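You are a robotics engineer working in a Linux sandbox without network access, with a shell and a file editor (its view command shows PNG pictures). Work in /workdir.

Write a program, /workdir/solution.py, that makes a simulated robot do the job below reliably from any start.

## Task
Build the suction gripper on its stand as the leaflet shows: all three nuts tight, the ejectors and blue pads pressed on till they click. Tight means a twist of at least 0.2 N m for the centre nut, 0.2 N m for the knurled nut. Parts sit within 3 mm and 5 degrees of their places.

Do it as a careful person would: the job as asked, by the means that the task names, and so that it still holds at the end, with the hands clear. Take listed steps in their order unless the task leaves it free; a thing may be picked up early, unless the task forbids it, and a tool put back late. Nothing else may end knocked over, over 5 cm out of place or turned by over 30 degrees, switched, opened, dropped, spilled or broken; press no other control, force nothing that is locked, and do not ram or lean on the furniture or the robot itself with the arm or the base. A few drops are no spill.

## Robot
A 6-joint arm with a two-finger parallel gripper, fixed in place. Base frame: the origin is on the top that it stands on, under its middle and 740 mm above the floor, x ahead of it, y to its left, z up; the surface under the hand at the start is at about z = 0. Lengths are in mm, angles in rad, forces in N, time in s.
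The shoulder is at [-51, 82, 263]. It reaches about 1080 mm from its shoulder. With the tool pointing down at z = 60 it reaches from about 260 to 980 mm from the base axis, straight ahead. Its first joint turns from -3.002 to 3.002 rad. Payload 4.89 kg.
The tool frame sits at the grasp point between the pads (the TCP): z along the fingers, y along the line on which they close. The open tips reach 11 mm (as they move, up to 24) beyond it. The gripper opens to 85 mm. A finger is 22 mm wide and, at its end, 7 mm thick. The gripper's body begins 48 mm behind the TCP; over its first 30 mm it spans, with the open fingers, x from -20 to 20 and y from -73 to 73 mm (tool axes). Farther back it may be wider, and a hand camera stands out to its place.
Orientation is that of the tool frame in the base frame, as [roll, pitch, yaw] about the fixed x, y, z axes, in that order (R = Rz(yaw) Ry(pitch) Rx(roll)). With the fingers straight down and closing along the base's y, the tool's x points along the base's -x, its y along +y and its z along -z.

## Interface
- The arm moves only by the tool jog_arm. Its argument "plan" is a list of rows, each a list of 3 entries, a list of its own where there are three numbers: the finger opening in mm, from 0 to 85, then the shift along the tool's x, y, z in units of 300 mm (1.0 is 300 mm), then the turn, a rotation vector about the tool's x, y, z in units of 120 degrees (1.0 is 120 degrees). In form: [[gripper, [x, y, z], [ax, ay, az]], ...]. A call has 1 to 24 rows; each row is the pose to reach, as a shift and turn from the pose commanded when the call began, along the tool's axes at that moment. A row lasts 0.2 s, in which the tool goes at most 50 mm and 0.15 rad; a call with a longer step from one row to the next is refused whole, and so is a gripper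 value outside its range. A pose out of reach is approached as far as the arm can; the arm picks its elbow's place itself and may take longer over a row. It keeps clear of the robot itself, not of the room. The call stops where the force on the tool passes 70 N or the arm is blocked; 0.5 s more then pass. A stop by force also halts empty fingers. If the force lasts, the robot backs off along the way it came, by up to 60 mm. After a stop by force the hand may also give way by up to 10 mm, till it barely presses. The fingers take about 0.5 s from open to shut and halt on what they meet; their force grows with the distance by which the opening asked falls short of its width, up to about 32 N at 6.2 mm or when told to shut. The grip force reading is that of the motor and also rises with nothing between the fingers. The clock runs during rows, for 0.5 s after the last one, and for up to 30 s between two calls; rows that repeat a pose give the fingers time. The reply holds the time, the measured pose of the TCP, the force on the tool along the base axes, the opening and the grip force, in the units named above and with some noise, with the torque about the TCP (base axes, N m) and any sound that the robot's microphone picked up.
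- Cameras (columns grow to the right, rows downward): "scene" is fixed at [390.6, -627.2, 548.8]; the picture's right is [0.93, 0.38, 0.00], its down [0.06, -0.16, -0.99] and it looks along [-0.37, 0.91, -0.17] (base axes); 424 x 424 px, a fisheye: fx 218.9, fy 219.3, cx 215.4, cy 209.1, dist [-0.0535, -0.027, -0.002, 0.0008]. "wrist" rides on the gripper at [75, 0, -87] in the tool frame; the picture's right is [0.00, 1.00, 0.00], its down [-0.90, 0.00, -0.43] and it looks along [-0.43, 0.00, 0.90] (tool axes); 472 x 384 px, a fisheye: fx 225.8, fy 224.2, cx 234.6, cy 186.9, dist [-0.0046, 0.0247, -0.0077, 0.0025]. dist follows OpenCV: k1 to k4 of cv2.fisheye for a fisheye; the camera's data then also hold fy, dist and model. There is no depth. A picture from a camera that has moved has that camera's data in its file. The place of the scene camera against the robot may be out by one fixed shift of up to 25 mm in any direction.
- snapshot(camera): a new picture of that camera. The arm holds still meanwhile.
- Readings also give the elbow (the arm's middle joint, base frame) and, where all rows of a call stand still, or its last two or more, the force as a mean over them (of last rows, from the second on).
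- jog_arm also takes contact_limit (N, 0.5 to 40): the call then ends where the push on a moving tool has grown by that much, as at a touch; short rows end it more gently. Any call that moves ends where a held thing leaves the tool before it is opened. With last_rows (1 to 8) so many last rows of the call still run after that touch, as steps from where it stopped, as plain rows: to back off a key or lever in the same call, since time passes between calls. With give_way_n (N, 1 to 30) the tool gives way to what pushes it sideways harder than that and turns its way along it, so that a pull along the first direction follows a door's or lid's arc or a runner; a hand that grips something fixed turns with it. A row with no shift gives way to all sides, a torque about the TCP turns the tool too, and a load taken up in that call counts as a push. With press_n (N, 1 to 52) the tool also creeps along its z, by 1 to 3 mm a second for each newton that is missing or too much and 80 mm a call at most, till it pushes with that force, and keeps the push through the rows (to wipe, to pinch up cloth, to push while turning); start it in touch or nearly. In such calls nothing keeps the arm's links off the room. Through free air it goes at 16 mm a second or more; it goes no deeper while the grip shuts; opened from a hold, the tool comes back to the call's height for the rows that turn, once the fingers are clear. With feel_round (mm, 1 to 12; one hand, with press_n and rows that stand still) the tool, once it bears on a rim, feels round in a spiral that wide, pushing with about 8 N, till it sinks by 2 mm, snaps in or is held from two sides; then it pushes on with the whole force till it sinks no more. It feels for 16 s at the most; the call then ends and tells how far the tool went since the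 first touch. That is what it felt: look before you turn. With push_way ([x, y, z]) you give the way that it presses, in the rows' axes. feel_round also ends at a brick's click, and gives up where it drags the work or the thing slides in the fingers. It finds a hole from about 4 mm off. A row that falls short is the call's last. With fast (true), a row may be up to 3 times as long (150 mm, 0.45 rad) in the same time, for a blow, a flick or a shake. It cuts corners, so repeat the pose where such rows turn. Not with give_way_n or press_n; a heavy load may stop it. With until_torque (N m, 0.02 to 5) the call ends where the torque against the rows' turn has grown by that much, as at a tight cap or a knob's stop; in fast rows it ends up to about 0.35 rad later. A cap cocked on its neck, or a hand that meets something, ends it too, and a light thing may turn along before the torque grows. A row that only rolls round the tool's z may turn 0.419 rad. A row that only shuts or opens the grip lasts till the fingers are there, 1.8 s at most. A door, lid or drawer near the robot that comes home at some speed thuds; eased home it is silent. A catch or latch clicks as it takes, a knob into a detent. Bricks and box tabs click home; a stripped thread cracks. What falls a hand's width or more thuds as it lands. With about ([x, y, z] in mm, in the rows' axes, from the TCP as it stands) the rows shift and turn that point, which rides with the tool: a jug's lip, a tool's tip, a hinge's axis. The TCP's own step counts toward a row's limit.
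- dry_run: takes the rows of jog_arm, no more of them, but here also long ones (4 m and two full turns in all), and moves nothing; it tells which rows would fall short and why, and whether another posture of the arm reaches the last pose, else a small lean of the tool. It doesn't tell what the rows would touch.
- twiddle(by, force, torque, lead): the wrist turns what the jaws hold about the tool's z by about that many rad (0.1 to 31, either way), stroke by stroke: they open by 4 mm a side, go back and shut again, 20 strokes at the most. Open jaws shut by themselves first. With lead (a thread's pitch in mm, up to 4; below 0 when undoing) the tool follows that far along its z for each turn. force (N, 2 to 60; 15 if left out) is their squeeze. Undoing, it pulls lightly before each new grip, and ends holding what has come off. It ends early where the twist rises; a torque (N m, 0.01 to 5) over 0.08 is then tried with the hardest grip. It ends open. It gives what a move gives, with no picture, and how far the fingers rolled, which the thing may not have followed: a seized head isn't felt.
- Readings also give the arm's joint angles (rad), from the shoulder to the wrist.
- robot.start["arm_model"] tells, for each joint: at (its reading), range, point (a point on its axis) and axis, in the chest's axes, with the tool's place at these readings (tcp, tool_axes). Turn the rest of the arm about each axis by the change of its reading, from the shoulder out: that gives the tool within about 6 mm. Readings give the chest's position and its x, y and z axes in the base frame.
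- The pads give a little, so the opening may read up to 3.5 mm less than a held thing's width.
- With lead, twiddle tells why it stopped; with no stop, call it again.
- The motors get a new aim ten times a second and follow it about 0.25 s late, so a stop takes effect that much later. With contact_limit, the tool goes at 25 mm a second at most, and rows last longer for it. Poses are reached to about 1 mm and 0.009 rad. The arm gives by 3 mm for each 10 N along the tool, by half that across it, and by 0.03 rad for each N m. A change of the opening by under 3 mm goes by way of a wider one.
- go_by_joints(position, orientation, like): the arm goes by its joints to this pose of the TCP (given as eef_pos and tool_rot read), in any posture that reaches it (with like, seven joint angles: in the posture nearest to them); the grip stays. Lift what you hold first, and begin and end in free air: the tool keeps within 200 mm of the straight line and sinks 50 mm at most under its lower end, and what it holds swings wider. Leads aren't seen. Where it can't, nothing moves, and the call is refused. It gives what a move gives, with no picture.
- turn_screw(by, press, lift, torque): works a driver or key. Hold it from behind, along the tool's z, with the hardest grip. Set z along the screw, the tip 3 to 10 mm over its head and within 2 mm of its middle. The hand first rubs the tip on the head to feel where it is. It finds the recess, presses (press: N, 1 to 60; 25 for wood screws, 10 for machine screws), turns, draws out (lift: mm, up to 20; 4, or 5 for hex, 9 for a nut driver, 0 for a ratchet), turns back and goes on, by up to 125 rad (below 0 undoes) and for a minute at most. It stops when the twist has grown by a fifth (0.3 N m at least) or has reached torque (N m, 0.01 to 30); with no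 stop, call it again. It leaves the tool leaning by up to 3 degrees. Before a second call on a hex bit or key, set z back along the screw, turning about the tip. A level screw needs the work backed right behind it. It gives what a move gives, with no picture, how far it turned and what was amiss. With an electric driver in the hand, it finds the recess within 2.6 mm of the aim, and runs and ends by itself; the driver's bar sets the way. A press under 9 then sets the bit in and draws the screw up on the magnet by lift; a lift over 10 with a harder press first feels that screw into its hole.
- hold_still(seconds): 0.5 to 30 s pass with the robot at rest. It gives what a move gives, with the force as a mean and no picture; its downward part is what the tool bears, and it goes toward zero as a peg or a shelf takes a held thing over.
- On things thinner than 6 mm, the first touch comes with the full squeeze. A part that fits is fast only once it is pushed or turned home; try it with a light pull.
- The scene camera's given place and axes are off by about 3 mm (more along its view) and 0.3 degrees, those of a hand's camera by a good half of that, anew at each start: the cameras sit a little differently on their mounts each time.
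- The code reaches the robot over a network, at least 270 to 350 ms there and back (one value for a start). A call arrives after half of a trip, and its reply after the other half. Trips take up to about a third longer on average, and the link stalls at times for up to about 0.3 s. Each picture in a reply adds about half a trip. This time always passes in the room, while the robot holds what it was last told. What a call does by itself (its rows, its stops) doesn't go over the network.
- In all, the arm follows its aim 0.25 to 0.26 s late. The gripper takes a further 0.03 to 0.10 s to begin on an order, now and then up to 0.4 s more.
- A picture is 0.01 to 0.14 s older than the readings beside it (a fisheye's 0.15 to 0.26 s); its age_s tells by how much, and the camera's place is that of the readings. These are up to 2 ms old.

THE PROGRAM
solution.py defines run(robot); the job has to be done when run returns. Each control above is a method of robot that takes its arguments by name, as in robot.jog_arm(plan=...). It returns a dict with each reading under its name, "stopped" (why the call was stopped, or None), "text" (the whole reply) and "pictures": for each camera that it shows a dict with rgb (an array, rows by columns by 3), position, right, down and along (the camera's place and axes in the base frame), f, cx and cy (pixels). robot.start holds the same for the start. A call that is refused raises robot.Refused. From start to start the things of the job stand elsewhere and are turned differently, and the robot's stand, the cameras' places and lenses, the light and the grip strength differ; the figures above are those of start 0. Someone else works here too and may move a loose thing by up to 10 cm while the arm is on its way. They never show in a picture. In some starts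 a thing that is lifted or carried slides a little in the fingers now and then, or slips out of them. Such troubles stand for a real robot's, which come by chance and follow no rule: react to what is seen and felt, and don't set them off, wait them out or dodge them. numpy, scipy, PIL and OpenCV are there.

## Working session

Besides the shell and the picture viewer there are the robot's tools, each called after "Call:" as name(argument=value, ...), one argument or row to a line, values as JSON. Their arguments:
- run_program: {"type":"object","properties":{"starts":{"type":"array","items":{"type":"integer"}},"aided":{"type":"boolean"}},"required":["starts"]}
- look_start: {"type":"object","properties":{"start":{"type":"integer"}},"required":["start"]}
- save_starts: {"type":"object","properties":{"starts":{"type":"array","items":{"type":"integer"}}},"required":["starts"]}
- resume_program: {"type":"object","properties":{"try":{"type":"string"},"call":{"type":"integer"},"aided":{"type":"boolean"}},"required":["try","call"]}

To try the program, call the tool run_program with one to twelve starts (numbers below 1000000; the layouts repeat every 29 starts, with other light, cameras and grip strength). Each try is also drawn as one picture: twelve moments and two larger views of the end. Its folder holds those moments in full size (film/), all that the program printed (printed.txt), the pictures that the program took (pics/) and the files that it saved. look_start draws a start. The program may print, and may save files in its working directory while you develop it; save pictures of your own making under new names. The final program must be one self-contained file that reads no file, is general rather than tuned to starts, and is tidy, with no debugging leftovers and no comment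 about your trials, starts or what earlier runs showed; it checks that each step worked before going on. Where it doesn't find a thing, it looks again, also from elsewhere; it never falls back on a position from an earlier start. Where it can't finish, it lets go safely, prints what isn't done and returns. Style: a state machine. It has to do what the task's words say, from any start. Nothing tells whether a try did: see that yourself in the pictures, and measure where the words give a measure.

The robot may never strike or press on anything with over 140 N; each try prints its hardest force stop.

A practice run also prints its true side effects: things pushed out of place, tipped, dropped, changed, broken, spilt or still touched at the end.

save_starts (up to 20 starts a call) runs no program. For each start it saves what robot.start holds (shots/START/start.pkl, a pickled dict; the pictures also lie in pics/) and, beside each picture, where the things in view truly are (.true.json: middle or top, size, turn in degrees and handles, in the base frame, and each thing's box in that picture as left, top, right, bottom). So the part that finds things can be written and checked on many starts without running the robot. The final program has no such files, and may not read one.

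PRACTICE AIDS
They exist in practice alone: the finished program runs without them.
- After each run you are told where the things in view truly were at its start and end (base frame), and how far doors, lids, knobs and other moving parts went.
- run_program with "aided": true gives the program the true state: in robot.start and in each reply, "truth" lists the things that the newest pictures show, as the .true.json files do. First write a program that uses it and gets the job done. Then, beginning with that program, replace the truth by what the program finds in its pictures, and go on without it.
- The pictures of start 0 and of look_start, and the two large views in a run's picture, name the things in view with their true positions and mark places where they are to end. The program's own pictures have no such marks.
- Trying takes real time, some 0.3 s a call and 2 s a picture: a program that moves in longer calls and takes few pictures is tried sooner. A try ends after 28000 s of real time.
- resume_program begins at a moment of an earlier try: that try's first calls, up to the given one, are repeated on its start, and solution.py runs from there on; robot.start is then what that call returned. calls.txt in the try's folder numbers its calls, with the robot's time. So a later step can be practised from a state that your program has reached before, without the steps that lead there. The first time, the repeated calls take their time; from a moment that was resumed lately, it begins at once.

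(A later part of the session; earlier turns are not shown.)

```bash
cd /workdir; cat dev/p3_world.py dev/p4_hand.py
```

```text
# --------------------------------------------------------- obstacles and ways

class Thing:
    """A shape in its place, with the latest views that show it there."""

    def __init__(self, shape, T, kind=None, views=()):
        self.shape, self.T, self.kind, self.views = shape, T, kind, list(views)

    def room(self, centres, radii=0.0, cap=40.0):
        """The least distance between this thing and those spheres, up to the cap."""
        solid = self.shape.solid
        local = self.T[:3, :3].T @ (centres.T - self.T[:3, 3:])
        near = np.maximum(solid.low[:, None] - local, local - solid.high[:, None]).max(0) - radii < cap
        if not near.any():
            return cap
        return min(cap, (solid.distances(local[:, near].T).min(0) - (radii + np.zeros(len(near)))[near]).min())


def blockers(things):
    return [(thing.shape.solid, thing.T) for thing in things]


WRIST_SPHERES = np.array([(0, 0, -95, 39), (0, 0, -130, 40), (0, 0, -170, 42), (0, 0, -210, 44),
                          (0, 0, -260, 46), (80, 0, -100, 26), (48, 0, -120, 24)], float)
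CASINGS = np.array([-17, 8, 21, 3, 3])      # from the upper arm on, how far each link stands out of its spheres


def spacing(spheres, others):
    return (np.linalg.norm(spheres[:, None, :3] - others[:, :3], axis=2) - spheres[:, 3:] - others[:, 3]).min()


class Planner:
    """Finds ways on which the arm and the points that ride on the tool touch nothing."""

    def __init__(self, kinematics, home):
        self.arm, self.home = kinematics, kinematics.coordinates(home)

    def body(self, T, points):
        """Spheres that cover the arm at this pose and the places of the points,
        or None if it is out of reach or brings the robot too near to itself."""
        q = self.arm.joints(T)
        if q is None:
            return None
        links = self.arm.spheres(q)
        trunk, forearm, wrist = links[:3].reshape(-1, 4), links[4], links[5:].reshape(-1, 4)
        head = np.c_[at(T, WRIST_SPHERES[:, :3]), WRIST_SPHERES[:, 3]]
        load = np.c_[at(T, points), np.zeros(len(points))]
        hand = np.vstack([head, load[::len(load) // 120 + 1]])
        if spacing(hand, trunk) < 28 or spacing(wrist, trunk) < 15 or spacing(hand, forearm) < 24:
            return None
        links[2:, :, 3] += CASINGS[:, None]
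        return np.vstack([*links[2:], head + (0, 0, 0, 3)]), load[:, :3]

    def each_room(self, T, body, things, caps):
        spheres, load = body
        size = np.sqrt(((load - T[:3, 3]) ** 2).sum(1).max(initial=0))
        for thing, cap in zip(things, caps):
            room = thing.room(spheres[:, :3], spheres[:, 3], cap)
            if len(load) and apart(thing.T, T) < size + thing.shape.solid.radius + cap:
                room = thing.room(load, cap=room)
            yield room

    def rooms(self, T, points, things):
        body = self.body(T, points)
        return None if body is None else np.array(list(self.each_room(T, body, things, itertools.repeat(40.0))))

    def free(self, T, points, things, least):
        """Whether the pose is in reach, with that much room (one figure, or one for each thing)."""
        body, least = self.body(T, points), np.broadcast_to(least, len(things))
        return body is not None and all(room >= cap for room, cap in zip(self.each_room(T, body, things, least), least))

    def leg(self, a, b, step=45.0):
        """Poses from a (left out) to b, both given as the arm's coordinates."""
        count = 1
        while True:
            poses = [self.arm.tool(a + f * (b - a)) for f in np.linspace(0, 1, count + 1)]
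            steps = np.array([gap(A, B) for A, B in zip(poses, poses[1:])])
            need = (np.linalg.norm(steps.reshape(-1, 2, 3), axis=2) * (1, 320)).max() / step
            if need <= 1:
                return poses[1:]
            count = int(count * need) + 1

    def way(self, A, B, points, things, margin=15.0):
        """Poses that lead from A to B, with a halt at each corner, or None."""
        a, b = self.arm.coordinates(A), self.arm.coordinates(B)
        end = self.rooms(B, points, things)
        if end is None or a is None or end.min() < -5:
            return None
        begin = self.rooms(A, points, things)
        least = np.minimum(margin, np.minimum(end, end if begin is None else begin) - 2)

        def clear(c, d, step=15.0):
            poses = self.leg(c, d, step)[:-1 if d is b else None]
            poses = [T for T in poses if begin is not None or apart(T, A) > 60]
            return all(self.free(T, points, things, least) for T in poses)

        for route in itertools.chain(self.routes(a, b), self.grown_routes(a, b, clear)):
            stops = [a, *route, b]
            legs = [(c, d) for c, d in zip(stops, stops[1:]) if np.abs(c - d).max() > 1e-6]
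            if all(clear(c, d, step) for step in (60, 15) for c, d in legs):
                return [T for c, d in legs for T in self.leg(c, d) + [self.arm.tool(d)]][:-2] + [B]
        return None

    def routes(self, a, b):
        """The plain routes, lowest first."""
        def raised(c, height, reach):
            via = c.copy()
            via[2] = max(height, c[2])
            via[1] = np.clip(c[1], reach, 700 - 1.5 * via[2] if self.arm.flipped else 860 - 0.3 * via[2])
            return via

        yield []
        for reach, height in itertools.product((0, 330, 430), (100, 160, 220, 300)):
            up_a, up_b = raised(a, height, reach), raised(b, height, reach)
            yield from ([up_a, up_b], [up_a, np.r_[up_a[:3], up_b[3:]], up_b], [up_a, np.r_[up_b[:3], up_a[3:]], up_b])

    def grown_routes(self, a, b, clear):
        """A route found by growing a tree of random steps from each end till the two meet."""
        random, scale = np.random.default_rng(0), np.array([500, 1, 1, 250, 250, 100])
        trees = [[a]], [[b]]
        for i in range(240):
            tree, other = trees[i % 2], trees[1 - i % 2]
            branch = tree[random.integers(len(tree))]
            pull = self.arm.coordinates(self.arm.tool(branch[-1]) @ shift(z=-60)) if i < 6 else None
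            node = branch[-1] + (random.normal(size=6) + (0, 0, 0.7, 0, 0, 0)) * 60 / scale if pull is None else pull
            if not clear(branch[-1], node):
                continue
            tree.append(branch + [node])
            nearest = min(other, key=lambda nodes: np.linalg.norm((nodes[-1] - node) * scale))
            for route in itertools.islice(self.routes(node, nearest[-1]), 0, 13, 6):
                stops = [node, *route, nearest[-1]]
                if all(clear(c, d, 60) for c, d in zip(stops, stops[1:])):
                    yield (branch + stops + nearest[-2::-1])[::-1 if i % 2 else 1][1:-1]


# ------------------------------------------------------------------ the bench

MAT_LENGTH, MAT_DEPTH = 1280.0, 700.0
MAT = Shape([block(MAT_LENGTH / 2, MAT_DEPTH / 2, -40, 0)]).rim(0, MAT_LENGTH / 2, MAT_DEPTH / 2, GREEN)


def is_green(colours):
    red, green, blue = np.moveaxis(colours, -1, 0)
    return (green > 1.12 * red + 3) & (green > 0.98 * blue) & (green > 45)


def find_mat(views):
    """The pose of the green mat: x along it, y toward its back, where the robot stands."""
    cell, count = 10.0, 300
    steps = (np.arange(count) - (count - 1) / 2) * cell
    points = np.stack([*np.meshgrid(steps, steps), np.zeros((count, count))], -1).reshape(-1, 3)
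    green, seen = np.zeros((2, len(points)), bool)
    for view in views:
        near = np.flatnonzero(np.linalg.norm(points - view.eye, axis=1) < 2.6 * view.eye[2])
        near = near[view.sees(points[near])]
        seen[near] = True
        green[near] |= is_green(view.colours(points[near]))
    votes = np.where(green, 1.0, -0.4 * seen).reshape(count, count).astype(np.float32)
    best = (-np.inf,)
    for degrees in np.arange(0, 180, 1.5):
        matrix = cv2.getRotationMatrix2D(((count - 1) / 2,) * 2, degrees, 1)
        sums = cv2.boxFilter(cv2.warpAffine(votes, matrix, (count, count)), -1,
                             (int(MAT_LENGTH / cell), int(MAT_DEPTH / cell)), normalize=False)
        _, score, _, (column, row) = cv2.minMaxLoc(sums)
        best = max(best, (score, np.radians(degrees), steps[column] - cell / 2, steps[row] - cell / 2))
    score, yaw, x, y = best
    T = level((0, 0, 0), yaw) @ shift(x, y)
    if at(inverse(T), (0, 0, 0))[1] < 0:
        T = T @ spin(z=PI)
    return fit(MAT, T, views, spread=(30, 30, 0.1, 1e-4, 1e-4, 0.03), reaches=(8, 5, 3))[0], score


PANEL = Shape([(-MAT_LENGTH / 2 - 20, MAT_DEPTH / 2 - 5, 0, MAT_LENGTH / 2 + 20, MAT_DEPTH / 2 + 80, 720)])
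ROBOT_STAND = Shape([(-150, -235, 76, 150, 140, 100)], [(0, 0, 0, 76, 132), (-100, -180, 100, 1300, 45)])
SLOPE = np.array([0, 0.451, 0.892])
LEAFLET, LEAFLET_ZONE = (Shape([(-half, 0.506 * z + 1, 0, half, 195, z + 19) for z in range(0, 266, 19)])
                         for half in (212, 320))
LEAFLET.line((-210, 0, 0), (210, 0, 0), -SLOPE, (1, 0, 0))
for end in (-1, 1):
    LEAFLET.line((210 * end, 0, 0), (210 * end, 0, 0) + 200 * SLOPE, (end, 0, 0), (1, 0, 0))


def find_leaflet(mat, views):
    """The pose of the leaflet's lower edge, which stands on the back half of the mat."""
    across, rising = np.linspace(-190, 190, 12), np.linspace(10, 70, 4)
    inside = [(x, 0, 0) + 14 * SLOPE for x in across] + [(x, 0, 0) + s * SLOPE for x in (-198, 198) for s in rising]
    outside = [(x, -12, 0) for x in across] + [(x, 0, 0) + s * SLOPE for x in (-222, 222) for s in rising]
    points, signs = np.array(inside + outside), np.repeat([-1, 1], len(inside))
    poses = [mat @ level((x, y, 0), yaw) for x in range(-300, 301, 10) for y in range(-20, 221, 10)
             for yaw in np.arange(-0.35, 0.36, 0.04)]
    points = np.array([at(T, points) for T in poses])
    scores = sum(((is_green(view.colours(points)) - 0.5) * view.sees(points) * signs).mean(1)
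                 for view in views) / len(views)
    T = poses[scores.argmax()]
    board = Shape([(-200, 100, 0, 200, 195, 1)])
    board.tops = LEAFLET.tops
    return fit(board, T, views, spread=(20, 20, 0.1, 1e-4, 1e-4, 0.05), reaches=(6, 4, 2))


# -------------------------------------------------------------------- motion

def between(A, B, step=45.0, angle=0.135):
    """Poses on the straight way from A (left out) to B."""
    way, vector = B[:3, 3] - A[:3, 3], gap(A, B)[3:]
    count = int(max(np.linalg.norm(way) / step, np.linalg.norm(vector) / angle)) + 1
    return [pose(A[:3, 3] + way * f, A[:3, :3] @ turn(vector * f))
            for f in np.arange(1, count + 1) / count]


WARNINGS = ("out of reach", "leant on something")
WOBBLE = [spin(*[angle] * 3) for angle in (0.014, -0.011, 0.008, -0.005, 0.003, -0.0015, 0)]


class Hand:
    """The robot's controls in terms of poses.  T is the measured pose of the tool
    and aim the commanded one; sure tells whether aim is known exactly."""

    def __init__(self, robot):
        self.robot = robot
        self.opening, self.snapped = 85.0, False
        self.note(robot.start, lost=True)
        self.sightings = []
        self.mount = inverse(self.T) @ given_pose(robot.start["pictures"]["wrist"])
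        self.first_view = self.view(robot.start["pictures"]["wrist"])

    def note(self, reply, lost=False):
        self.reply = reply
        self.T = pose(reply["eef_pos"], Rotation.from_euler("xyz", reply["tool_rot"]).as_matrix())
        self.width = reply["width"]
        self.listen(reply)
        if lost:
            self.aim, self.sure = self.T, False
        return reply

    def listen(self, reply):
        sounds = [line for line in reply.get("text", "").splitlines() if line.startswith("heard")]
        self.snapped |= any("snap" in sound or "click" in sound for sound in sounds)

    def rows(self, poses):
        steps = [gap(self.aim, T) for T in poses]
        return [[float(self.opening), (s[:3] / 300).tolist(), (s[3:] / (2 * PI / 3)).tolist()]
                for s in steps]

    def follow(self, poses, **options):
        """Goes through the poses; returns why it was stopped, or None."""
        while poses:
            count = 1
            while count < min(24, len(poses)) and np.linalg.norm(gap(self.aim, poses[count])[3:]) < 2.7:
                count += 1
            batch, poses = poses[:count], poses[count:]
            reply = self.robot.jog_arm(plan=self.rows(batch), **options)
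            stop = reply["stopped"] or next((words for words in WARNINGS if words in reply["text"]), None)
            self.aim = batch[-1]
            self.note(reply, lost=bool(stop))
            if stop:
                return stop
        return None

    def line(self, T, step=45.0, **options):
        return self.follow(between(self.aim, T, step), **options)

    def feel(self, T, limit, step=2.5):
        """Goes slowly to T; tells whether it touched something on the way."""
        return self.line(T, step, contact_limit=limit) is not None

    def settle(self, T, tolerance):
        """Goes to T and shakes the joints loose till the tool stands within that tolerance sideways."""
        self.resync()
        poses = between(self.aim, T, 12.0)
        for shaken in range(3):
            stop, off = self.follow(poses), gap(T, self.T)[:2]
            if stop or np.linalg.norm(off) < tolerance:
                return
            poses = [T @ shift(*-0.8 * off * shaken) @ wobble for wobble in WOBBLE]

    def resync(self):
        """Makes the commanded pose known again; the tool has to be in free air."""
        if not self.sure:
            with contextlib.suppress(self.robot.Refused):
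                self.swing(self.aim, self.reply["joint angles"])

    def swing(self, T, joints):
        """Goes to T by the joints, in the posture nearest to those."""
        angles = Rotation.from_matrix(T[:3, :3]).as_euler("xyz")
        self.note(self.robot.go_by_joints(position=T[:3, 3].tolist(), orientation=angles.tolist(), like=list(joints)))
        self.aim, self.sure = T, True

    def press(self, force, rows, **options):
        """Pushes along the tool, giving way sideways or feeling round."""
        options = options or {"give_way_n": 1.5}
        self.note(self.robot.jog_arm(plan=self.rows([self.aim] * rows), press_n=force, **options), lost=True)

    def twiddle(self, by, **options):
        return self.note(self.robot.twiddle(by=by, **options), lost=True)

    def grip(self, opening):
        self.opening = float(np.clip(opening, 0, 85))
        self.follow([self.aim])

    def view(self, picture):
        """A picture's own data give the pose of its moment, apart from two fixed shifts
        against the readings: one in the tool's axes and one in the base's."""
        given = given_pose(picture)
        self.sightings.append((self.T, given))
        tools, cameras = np.array(self.sightings[:14]).transpose(1, 0, 2, 3)
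        terms = np.vstack([np.hstack([T[:3, :3], np.eye(3)]) for T in tools] + [0.1 * np.eye(6)[3:]])
        shifts = np.linalg.lstsq(terms, np.r_[(cameras - tools)[:, :3, 3].ravel(), 0, 0, 0], rcond=None)[0]
        twist = Rotation.from_matrix(tools[:, :3, :3].transpose(0, 2, 1) @ cameras[:, :3, :3]).mean()
        tool = shift(*-shifts[3:]) @ given @ inverse(pose(shifts[:3], twist.as_matrix()))
        return View(picture, tool, self.mount, self.width)

    def look(self):
        reply = self.robot.snapshot(camera="wrist")
        self.listen(reply)
        return self.view(reply["pictures"]["wrist"])
```

```bash
cd /workdir; cat dev/p5_parts.py dev/p6_find.py
```

```text
# ----------------------------------------------------------------- the parts

SIDES = (-1, 1)
STEEP, TOPPLED, UPSIDE_DOWN = 0.72, 1.0, 2.2
DOWELS, DECK = 19.0, 86.0
BEAM_STUDS, EJECTOR_SEATS, POSTS = 122.0, 64.0, list(itertools.product((-17.0, 17.0), (-51.0, 51.0)))


def drilled(shape, top):
    for (z, face), (x, radius) in itertools.product(((top, 1), (0.2, -1)), ((0, 4.1), (DOWELS, 3.1), (-DOWELS, 3.1))):
        shape.ring(z, radius, HOLE, x, face=face)
    return shape


def slab(half_x, half_y, height, rods):
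    shape = Shape([block(half_x, half_y, 0, height)], rods).rim(height - 0.2, half_x, half_y, PALE, wall=height - 0.2)
    return drilled(shape.silhouette(PALE, [0], (-1.0, GRAZING)), height - 0.2)


def stand_shape():
    shape = Shape([block(70, 55, 0, 10)], [(0, 0, 10, 40, 27), (0, 0, 40, 50, 31), (0, 0, 50, 97, 3.9)]
                  + [(s * DOWELS, 0, 50, 81, 3) for s in SIDES])
    shape.rim(8.5, 69.8, 54.9, DARK, wall=8.5).ring(50, 30.9, LIGHT, wall=10).flank(53, 93, 3.8, ANY)
    for s in SIDES:
        shape.flank(53, 78, 2.9, ANY, s * DOWELS)
        shape.ring(11.5, 4.6, LIGHT, s * 57, -42).ring(11.5, 4.6, LIGHT, s * 57, 42)
    return shape


def beam_shape():
    studs = [(s * BEAM_STUDS, 0, 12, 35, 3.9) for s in SIDES]
    dowels = [(s * BEAM_STUDS + t * DOWELS, 0, 12, 19, 2.9) for s in SIDES for t in SIDES]
    pins = [(s * EJECTOR_SEATS + t * 10, 0, 12, 20, 2.4) for s in SIDES for t in SIDES]
    shape = slab(150, 20, 12, studs + dowels + pins)
    for x, *_ in pins:
        shape.flank(13, 18, 2.35, GOLD, x).ring(19, 2.2, GOLD, x, wall=7)
    return shape


def plate_shape():
    rods = [(x, y, *piece) for x, y in POSTS
            for piece in ((8, 12, 7.5), (12, 31, 4.8), (31, 33, 5.9), (33, 42, 2.8))]
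    shape = slab(28, 62, 8, rods)
    for x, y in POSTS:
        shape.ring(32.8, 5.85, GOLD, x, y, wall=2).flank(36, 40, 2.8, GOLD, x, y)
    return shape


def ejector_shape():
    shape = Shape([block(18.6, 8.7, 0.1, 23.8)], [(0, 0, 24, 35.5, 6)] + [(s * 13, 0, 24, 29, 4.6) for s in SIDES])
    shape.silhouette(DARK, [0]).ring(35, 6, (1, 0, 0), wall=11).flank(26, 33, 6, (1, 0, 0))
    return shape.ring(29, 4.6, BLUE, -13).ring(29, 4.6, BLUE, 13)


STAND, BEAM, PLATE, EJECTOR = stand_shape(), beam_shape(), plate_shape(), ejector_shape()
ADAPTER = drilled(Shape(rods=[(0, 0, 0.2, 19.4, 27.4)]).silhouette(RED, [0]).ring(19.4, 27.4, (0.8, -0.4, -0.1)), 19.8)
CENTRE_NUT = Shape(rods=[(0, 0, 5.2, 14, 13.8), (0, 0, 0, 5.2, 7.8)])
CENTRE_NUT.ring(14, 13.7, ANY).ring(14, 4.2, ANY).silhouette(ANY, [0, 1], (-0.5, 0.5))
CENTRE_NUT.ring(5.2, 13.7, ANY, face=-1).ring(0, 4.2, HOLE, face=-1).ring(0, 7.8, ANY, wall=5.2, face=-1)
KNURLED_NUT = Shape(rods=[(0, 0, 5.3, 13.9, 13.7), (0, 0, 0, 5.3, 7.7)]).silhouette(DARK, [0, 1])
KNURLED_NUT.ring(13.9, 4.35, FAINT_HOLE).ring(0, 4.35, FAINT_HOLE, face=-1)
PAD = Shape(rods=[(0, 0, 0, 9, 6.4), (0, 0, 10.3, 11.3, 9.2), (0, 0, 19.3, 20.2, 10.1), (0, 0, 9, 19.3, 7)])
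PAD.silhouette(BLUE, [0, 1, 2])


def tray_shape(half_x, half_y, height, boxes):
    shape = Shape([block(half_x, half_y, 0, height), *boxes]).rim(height, half_x, half_y, DARK, wall=height)
    for sx, sy in itertools.product(SIDES, SIDES):
        shape.ring(height + 0.7, 2.9, LIGHT, sx * (half_x - 7), sy * (half_y - 7.3))
    return shape


PLATE_RACK = tray_shape(100, 62, 4, [block(87, 4, 4, 16, y=s * 40) for s in SIDES])
BEAM_REST = tray_shape(99.7, 30, 4, [block(4, 26, 4, 16, x=s * 80) for s in SIDES])
PAD_TRAY = tray_shape(109.4, 54.7, 8, [block(2.2, 2.2, 8, 13, x, s * 30) for x in (-78, -26, 26, 78) for s in SIDES])


def lying(height, lift, roll=0.0, pitch=0.0, turns=1, period=2 * PI):
    """Poses of a thing that is rolled and pitched about the point at that height
    on its axis, with this point at lift above the mat, in so many turns."""
    return [level((0, 0, lift), period * i / turns) @ spin(y=pitch) @ spin(x=roll) @ shift(z=-height)
            for i in range(turns)]


@dataclasses.dataclass(eq=False)
class Kind:
    """A sort of thing: how it is found, held and put on."""
    name: str
    shape: Shape
    paint: str                          # it shows as a patch of this paint,
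    half: tuple                         # of this half size,
    height: float                       # this high over the mat
    count: int = 1
    faintest: float = 0.3               # the least score of such a patch
    usual: tuple = (np.eye(4),)         # poses that it lies in, about
    odd: tuple = ()                     # the same when it has toppled
    leans: bool = False                 # whether it is flat and may lie aslant on other things
    symmetry: int = 2                   # turns in which it is the same; many if it is round
    faces: tuple = ()                   # (turn, width) of each way to close the fingers on its sides
    waist: float = 0.0                  # height of the middle of those faces
    depths: tuple = ()                  # how far the tips may go past the waist, best first
    offsets: tuple = (0,)               # how far off its middle it may be held
    joint: str = "rests"                # rests, screws or snaps
    entry: float = 0.0                  # height over its seat at which it meets the pins

    def holds(self, T):
        """For each way to close the fingers on it as it lies: the frame of the finger tips, and the width."""
        waist, top = self.waist * (0.77 if tilt_of(T) > UPSIDE_DOWN else 1), self.shape.solid.high[2]
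        sides = [(spin(z=face) @ shift(z=waist) @ FLIP, width) for face, width in self.faces]
        if self.leans:
            edges = [spin(z=face) @ shift(0, s * (10 - width / 2), self.waist) @ spin(x=-s * PI / 2)
                     for face, width in self.faces for s in SIDES]
            return sides + [(frame, 2 * self.waist) for frame in edges]
        return sides + [(shift(z=top / 2) @ spin(x=s * PI / 2), top) for s in SIDES if self.odd]

    def patches(self):
        """The half size and height of its patch; a flat part on its long edge shows another."""
        edge = tuple(half if half == max(self.half) else self.waist for half in self.half)
        return [(self.half, self.height)] + [(edge, 2 * min(self.half))] * self.leans

    def settled(self, T):
        """How it lies on the mat once it has been let go at T."""
        if not self.leans or tilt_of(T) > 1.3:
            return T
        points = at(T, self.shape.skin)
        foot = points[points[:, 2] < points[:, 2].min() + 0.5].mean(0)
        T = pose(foot, turn(unit(np.cross(T[:3, 2], UP)) * tilt_of(T))) @ shift(*-foot) @ T
        return level(T[:3, 3] * (1, 1, 0), yaw_of(T))

    @property
    def spread(self):
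        return np.array([15, 15, 12, 0.3, 0.3, 0.3] if self.leans else [15, 15, FIXED, FIXED, FIXED, 0.3])


def all_round(width):
    return tuple((i * PI / 12, width) for i in range(24))


def slants(height, table):
    return [T for lift, roll, pitch in table for T in lying(height, lift, roll, pitch)]


STANDS = Kind("stand", STAND, "plain", (70, 55), 12)
TRAYS = [Kind("plate rack", PLATE_RACK, "grey", (100, 62), 5), Kind("pad tray", PAD_TRAY, "grey", (109, 55), 8),
         Kind("beam rest", BEAM_REST, "plain", (100, 30), 5)]
ADAPTERS = Kind("flange adapter", ADAPTER, "red", (27, 27), 19, usual=lying(0, 0, turns=10, period=PI),
                faces=all_round(55.5), waist=10, depths=(6, 2, -3), entry=47)
BEAMS = Kind("cross beam", BEAM, "white", (150, 20), 22, leans=True,
             usual=slants(12, [(12, 0, 0), (28, 0, 0), (25, 0, 0.1), (25, 0, -0.1),
                               (24, 0.3, 0), (24, -0.3, 0), (24, 0.6, 0), (24, -0.6, 0)]),
             odd=lying(6, 20, roll=PI / 2, turns=2) + lying(6, 20, roll=2.18, turns=2),
             faces=((0, 40), (PI, 40)), waist=6, depths=(4, 2.5, 1, -0.5, -2),
             offsets=(0, 10, -10, 20, -20, 32, -32), entry=27)
PLATES = Kind("pad plate", PLATE, "white", (28, 62), 14, count=2, leans=True,
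              usual=slants(8, [(8, 0, 0), (22, 0, 0), (18, 0.2, 0), (18, -0.2, 0), (18, 0, 0.3), (18, 0, -0.3)]),
              odd=lying(42, 0, roll=PI) + lying(4, 28, pitch=PI / 2, turns=2) + lying(4, 28, pitch=1.77, turns=2),
              faces=((PI / 2, 56), (-PI / 2, 56)), waist=4, depths=(2.5, 1, -0.5),
              offsets=(0, 10, -10, 20, -20, 32, -32, 44, -44), entry=23)
NUT = dict(odd=lying(14, 0, roll=PI) + lying(9.6, 13.8, roll=PI / 2, turns=24) + lying(9.6, 12.3, roll=0.72, turns=12),
           symmetry=12, faces=all_round(27.6), waist=9.6, depths=(6.5, 4.5, 2.5, 0.5, -1.5),
           offsets=(0, 4, -4, 8, -8), joint="screws", entry=15)
CENTRE_NUTS = Kind("centre nut", CENTRE_NUT, "white", (13, 13), 14, faintest=0.12, **NUT)
KNURLED_NUTS = Kind("knurled nut", KNURLED_NUT, "black", (13, 13), 11, count=2, faintest=0.2, **NUT)
EJECTORS = Kind("ejector", EJECTOR, "navy", (16, 16), 29, count=2, faintest=0.08,
                usual=lying(0, 0, turns=8, period=PI),
                odd=lying(14, 9, roll=PI / 2, turns=30) + lying(14, 19, pitch=PI / 2, turns=24),
                faces=((0, 18), (PI, 18), (PI / 2, 37.6), (-PI / 2, 37.6)), waist=13, depths=(7, 4, 1, -3),
                offsets=(0, 5, -5, 10, -10), joint="snaps", entry=8)
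PADS = Kind("pad", PAD, "blue", (10, 10), 20, count=8, symmetry=12,
            odd=lying(20.7, 0, roll=PI) + lying(11.3, 9.3, roll=1.28, turns=18) + lying(11.3, 9.7, roll=1.53, turns=18),
            faces=all_round(20), waist=15, depths=(9, 6.5, 4, 1.5), offsets=(0, 4, -4, 8, -8), joint="snaps", entry=8)
FINDING_ORDER = [BEAMS, PLATES, *TRAYS, ADAPTERS, PADS, EJECTORS, KNURLED_NUTS, CENTRE_NUTS]


class Seat:
    """The place of one part, on the stand or on a part in an earlier seat."""

    def __init__(self, kind, base, x, y, z):
        self.kind, self.base, self.offset = kind, base, shift(x, y, z)
        self.part, self.done, self.flipped = None, False, False
        self.setbacks = self.checked = self.moves = self.sweeps = 0

    @property
    def goal(self):
        return self.base.T @ self.offset

    @property
    def T(self):
        return self.goal if self.part is None else self.part.T

    def lined_up(self, T):
        off = gap(self.goal, T)
        return np.linalg.norm(off[:2]) < 2.5 and np.linalg.norm(off[3:5]) < 0.2


def leaflet_order(stand):
    beam = Seat(BEAMS, stand, 0, 0, 70)
    plates = [Seat(PLATES, beam, s * BEAM_STUDS, 0, 12) for s in SIDES]
    return [Seat(ADAPTERS, stand, 0, 0, 50), beam, Seat(CENTRE_NUTS, stand, 0, 0, 82), *plates,
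            *[Seat(KNURLED_NUTS, beam, s * BEAM_STUDS, 0, 20) for s in SIDES],
            *[Seat(EJECTORS, beam, s * EJECTOR_SEATS, 0, 12) for s in SIDES],
            *[Seat(PADS, plate, x, y, 34) for plate in plates for x, y in POSTS]]


# ------------------------------------------------------------ finding things

def ramp(x, low, high):
    return np.clip((x - low) / (high - low), 0, 1)


def paints(colours, mat_colour):
    """How far each colour belongs to each paint, judged against the mat in the same picture."""
    red, green, blue = np.moveaxis(np.log((colours + 6) / (mat_colour + 6)), -1, 0)
    red, blue = red - green, blue - green
    grey = ramp(red, 0.10, 0.22) * ramp(red, 0.6, 0.45) * ramp(blue, -0.08, 0.02) * ramp(blue, 0.45, 0.3)
    return {"red": ramp(red, 0.5, 0.75),
            "blue": ramp(blue, 0.25, 0.42) * ramp(red, 0.0, -0.12),
            "navy": ramp(blue, 0.25, 0.45) * ramp(red, -0.12, -0.02),
            "plain": grey,
            "white": grey * ramp(green, -0.25, 0.0),
            "grey": grey * ramp(green, 0.05, -0.15),
            "black": ramp(green, -0.55, -0.85) * ramp(red, 0.05, 0.15) * ramp(red, 0.6, 0.45) * ramp(blue, 0.5, 0.35)}


class Chart:
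    """The mat from above, in cells, as some views show it."""
    CELL = 2.5

    def __init__(self, mat, views, others):
        self.mat, self.layers = mat, []
        xs, ys = (np.arange(-size / 2, size / 2, self.CELL) for size in (MAT_LENGTH, MAT_DEPTH))
        self.cells = np.stack([*np.meshgrid(xs, ys), np.zeros((len(ys), len(xs)))], -1)
        coarse = at(mat, self.cells[2::4, 2::4] + 15 * UP)
        for view in views:
            sight = view.eye - coarse
            weight = ramp(unit(sight)[..., 2], 0.5, 1.0) ** 2 / (sight ** 2).sum(-1) * 1e5
            near = weight > 0
            weight[near] *= view.sees(coarse[near], others)
            colours = view.colours(coarse[weight > 0] - 15 * UP)
            if is_green(colours).sum() > 30:
                weight = cv2.resize(cv2.erode(weight, np.ones((3, 3))), self.cells.shape[1::-1])
                self.layers.append((view, weight, np.median(colours[is_green(colours)], axis=0)))

    def painted(self, paint, height):
        total, weights = np.zeros((2, *self.cells.shape[:2]))
        for view, weight, mat_colour in self.layers:
            seen = weight > 0
            colours = view.colours(at(self.mat, self.cells[seen] + height * UP))
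            total[seen] += weight[seen] * paints(colours, mat_colour)[paint]
            weights += weight
        return (total / np.maximum(weights, 0.01)).astype(np.float32)

    def patches(self, paint, height, half, least):
        """Poses of the patches of that paint and half size that score at least that, the best first."""
        image = self.painted(paint, height)
        size = int((np.hypot(*half) + 10) / self.CELL)
        offsets = np.mgrid[-size:size + 1, -size:size + 1][::-1].transpose(1, 2, 0) * self.CELL
        yaws = [0.0] if half[0] == half[1] else np.arange(0, PI, min(0.2, 8 / max(half)))
        scores = []
        for yaw in yaws:
            local = np.abs(offsets @ turn((0, 0, yaw))[:2, :2])
            beyond = np.linalg.norm(local, axis=2) - half[0] if len(yaws) == 1 else (local - half).max(2)
            inside, border = beyond < 0, (beyond > 3) & (beyond < 10)
            kernel = inside / inside.sum() - 0.7 * border / border.sum()
            scores.append(cv2.filter2D(image, -1, kernel.astype(np.float32), borderType=cv2.BORDER_CONSTANT))
        best, turns = np.max(scores, axis=0), np.argmax(scores, axis=0)
        cv2.rectangle(best, (0, 0), best.shape[::-1], -1, 8)
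        while best.max() > least:
            column, row = cv2.minMaxLoc(best)[3]
            yield self.mat @ level(self.cells[row, column], yaws[turns[row, column]])
            cv2.circle(best, (column, row), int(max(15, 1.2 * min(half)) / self.CELL), -1, -1)


def best_views(point, views, count):
    seeing = [view for view in views if view.sees(point[None])[0]]
    return sorted(seeing, key=lambda v: np.linalg.norm(v.eye - point) / max(unit(v.eye - point)[2], 0.1))[:count]


def middle_of(kind, T):
    return at(T, kind.waist * UP)


def lowest(kind, T):
    return at(T, kind.shape.skin)[:, 2].min()


def may_cover(part):
    """Whether it is a flat part that lies on something."""
    return part.kind.leans and middle_of(part.kind, part.T)[2] > part.kind.waist + 2.5


def seed_of(part):
    """The level pose from which a search would have started for the part."""
    along_y = part.kind.half[1] > part.kind.half[0]
    return level(middle_of(part.kind, part.T), yaw_of(part.T @ spin(z=PI / 2 * along_y)) - PI / 2 * along_y)


def same_spot(thing, kind, T, distance):
    return thing.kind is kind and np.linalg.norm(middle_of(kind, thing.T) - middle_of(kind, T)) < distance


class Bench:
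    """What is known of the bench: its furniture, its fixtures and the parts on it."""

    def __init__(self, mat):
        self.mat = mat
        self.table = Thing(MAT, mat)
        self.furniture = [Thing(PANEL, mat), Thing(ROBOT_STAND, np.eye(4))]
        self.unknown = [Thing(Shape([block(MAT_LENGTH / 2, MAT_DEPTH / 2, -40, 95)]), mat)]
        self.fixtures, self.loose, self.built = [], [], []
        self.doubts, self.phantoms = [], []

    def things(self, without=()):
        """Everything that lies on the mat."""
        return [t for t in self.fixtures + self.built + self.loose if t not in without]

    def obstacles(self, without=()):
        return [self.table] + self.unknown + self.things(without) + self.furniture

    def around(self, T, kind, without=()):
        """What may hide a thing of this kind there."""
        return blockers(t for t in self.things(without) if t in self.built
                        or apart(t.T, T) < t.shape.solid.radius + kind.shape.solid.radius + 70)

    def missing(self, kind):
        return kind.count - sum(t.kind is kind for t in self.things())

    def floor(self, point):
        """The height of what lies under this point: the mat, a fixture's plate or a built part."""
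        heights = [0.0]
        for thing in self.fixtures + [t for t in self.built if t.kind.leans or t.kind is ADAPTERS]:
            half, local = thing.shape.solid.half[0], at(inverse(thing.T), point)
            if (np.abs(local[:2]) < half[:2]).all() and local[2] > -15:
                heights.append(thing.T[2, 3] + 2 * half[2])
        return max(heights)

    def identify(self, kind, seed, views, without=()):
        """The pose in which a thing of this kind best fits the views near the seed, and how well."""
        others = self.around(seed, kind, without)
        distance = np.linalg.norm(views[0].eye - seed[:3, 3])
        reach = np.clip(0.3 * max(kind.half), 4, 9) * views[0].focal[0] / distance
        reaches = (1.3 * reach + 1, 0.7 * reach + 1, 2.5, 1.5)
        floor = self.floor(seed[:3, 3]) if max(kind.half) < 30 else DECK * (seed[2, 3] > DECK / 2)
        seed = level((*seed[:2, 3], floor), yaw_of(seed))
        best, ambiguous = (seed, 0.0), kind.joint == "screws" and len(views) == 1
        for guesses, handicap in (((seed @ guess for guess in kind.usual), 0.0),
                                  (self.toppled(kind, seed, views, others), 0.12 if ambiguous else 0.04)):
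            while best[1] < 0.93 and (guess := next(guesses, None)) is not None:
                T, score = fit(kind.shape, guess, views, others, kind.spread, reaches)
                if score - handicap > best[1] and lowest(kind, T) > -6:
                    best = (T, score - handicap)
        if kind is BEAMS:
            again = [fit(BEAM, best[0] @ shift(x=s * DOWELS), views, others, kind.spread, reaches[1:]) for s in SIDES]
        elif kind.faces and not kind.leans and best[1] < (0.7 if len(views) == 1 else 0.8):
            T, score = fit(kind.shape, best[0], views, others, (6, 6, 6, 0.1, 0.1, 0.2), reaches)
            again = [(T, score - 0.12)] if lowest(kind, T) > -1.5 else []
        else:
            again = []
        T, score = max([best] + again, key=lambda pair: pair[1])
        shown = max(view.sees(at(T, kind.shape.skin), others).mean() for view in views)
        return T, score * (min(1, shown / 0.4) if max(kind.half) < 30 else 1)

    def toppled(self, kind, seed, views, others):
        """The few toppled or shifted poses near the seed whose outlines meet most edges."""
        for view in views[:2]:
            guesses, reach = [], 16 * view.focal[0] / np.linalg.norm(view.eye - seed[:3, 3])
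            for T in (seed @ guess for guess in (*kind.odd, *kind.usual[:kind.symmetry > 2])):
                share, pixels = Outline(kind.shape, T, view, others).best_shift(reach)
                middle = middle_of(kind, T)
                moved = view.on_plane(view.project(middle) + pixels, middle[2])
                rise = self.floor(moved) - seed[2, 3]
                guesses.append((-share, len(guesses), shift(*moved - middle + rise * UP) @ T))
            yield from (T for _, _, T in sorted(guesses)[:4])

    def could_be(self, kind, T):
        """Whether a thing of this kind may lie there: on the mat or on something, and in nothing."""
        points = at(T, kind.shape.skin)
        inside = (np.abs(at(inverse(self.mat), middle_of(kind, T))[:2]) < (MAT_LENGTH / 2, MAT_DEPTH / 2)).all()
        borne = -6 < lowest(kind, T) < 35 or any(t.room(points) < 20 for t in self.built)
        return inside and borne and not (kind in TRAYS and any(apart(t.T, T) < 80 for t in self.fixtures)) \
            and not any(t.room(points) < -3.5 or same_spot(t, kind, T, 17) for t in self.things() + self.furniture)

    def is_phantom(self, kind, T):
        return any(same_spot(t, kind, T, 10) for t in self.phantoms)

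    def detect(self, views):
        """Adds what the views show of the things that are still missing, on the mat or on the assembly."""
        self.scan(Chart(self.mat, views, blockers(self.furniture + [t for t in self.built if t.kind.leans])), views)
        if any(t.kind.leans for t in self.built):
            self.scan(Chart(shift(z=DECK) @ self.mat, views, blockers(self.furniture)), views)

    def seeds(self, chart, kind, views):
        """While one is missing: places at which the chart may show a thing of this kind, and their best views."""
        for half, height in kind.patches() if self.missing(kind) else []:
            tries = 45 if kind is CENTRE_NUTS else kind.count + 12
            for seed in chart.patches(kind.paint, height, half, kind.faintest):
                if not (tries and self.missing(kind)):
                    break
                top = seed[:3, 3] + height * UP
                taken = kind.faces and any(t.room(top[None] - 5 * UP) < 3 for t in self.loose if t.kind is not BEAMS)
                seeing, afloat = best_views(top, views, 3), self.floor(top) < seed[2, 3] - 15
                tries -= kind.leans or not (taken or afloat)
                if seeing and not (taken or afloat):
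                    yield seed, seeing

    def scan(self, chart, views):
        for kind in FINDING_ORDER:
            doubts = []
            for seed, seeing in self.seeds(chart, kind, views):
                T, score = self.identify(kind, seed, seeing)
                if score > 0.48 and self.could_be(kind, T) and not self.is_phantom(kind, T):
                    if score > (0.82 if kind.joint != "rests" or tilt_of(T) > STEEP else 0.72):
                        self.add(Thing(kind.shape, T, kind, seeing))
                    else:
                        doubts.append((score, Thing(kind.shape, T, kind, seeing)))
            doubts = [thing for _, thing in sorted(doubts, key=lambda pair: -pair[0])]
            doubts = [d for i, d in enumerate(doubts) if not any(same_spot(t, kind, d.T, 10) for t in doubts[:i])]
            if kind not in TRAYS:
                self.doubts += doubts[:self.missing(kind) + 2]
            elif doubts and self.missing(kind):
                self.add(doubts[0])

    def add(self, thing):
        (self.fixtures if thing.kind in TRAYS else self.loose).append(thing)

    def open_doubts(self):
        """The doubtful sightings that may still be of a missing part."""
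        self.doubts = [d for d in self.doubts
                       if self.missing(d.kind) and self.could_be(d.kind, d.T) and not self.is_phantom(d.kind, d.T)]
        return self.doubts

    def confirm(self, part, views, lenience):
        """Takes a doubtful sighting for a part if closer views bear it out."""
        kind, views = part.kind, views or part.views
        T, score = self.identify(kind, seed_of(part), views)
        plain = kind.joint == "screws" or kind.leans and tilt_of(T) > STEEP
        if score + lenience > (0.66 if plain else 0.52) and self.could_be(kind, T):
            self.add(Thing(part.shape, T, kind, views))
        else:
            self.phantoms.append(part)

    def refresh(self, part, view):
        """Measures a loose part again; tells whether it is still there.  Which way
        a small part lies is left to the views from all sides, as long as they agree."""
        kind, others, middle = part.kind, self.around(part.T, part.kind, [part]), middle_of(part.kind, part.T)
        play = (4, 4, 1, 0.02, 0.02, 0.15) if kind.leans else (4, 4, FIXED, FIXED, FIXED, 0.15)
        T, score = fit(kind.shape, part.T, [view], others, play, (6, 4, 2, 1.5))
        if score < 0.93 and not kind.leans:
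            views = [view] + [v for v in part.views if unit(v.eye - middle) @ unit(view.eye - middle) < 0.95][:2]
            other, better = self.identify(kind, seed_of(part), views, [part])
            turned_over = other[:3, 2] @ T[:3, 2] < -0.9
            margin = 0.1 if turned_over else 0.14 if kind.joint == "screws" else 0.05
            if better > fit(kind.shape, T, views, others, play, (3, 2, 1.5))[1] + margin \
                    and (len(views) > 1 or not turned_over or score < 0.5):
                T, score = fit(kind.shape, other, [view], others, play, (3, 2, 1.5))
            if score < 0.5 and len(views) > 1:
                T, score = self.identify(kind, seed_of(part), [view], [part])
        if score < (0.68 if kind.leans else 0.5):
            return False
        unmoved = np.linalg.norm(middle_of(kind, T) - middle) < (2.5 if kind.leans else 8)
        part.views = [view] + part.views[:3 if unmoved else 0]
        part.T = fit(kind.shape, T, part.views, others, kind.spread, (2, 1.5))[0] if kind.leans else T
        return True
```

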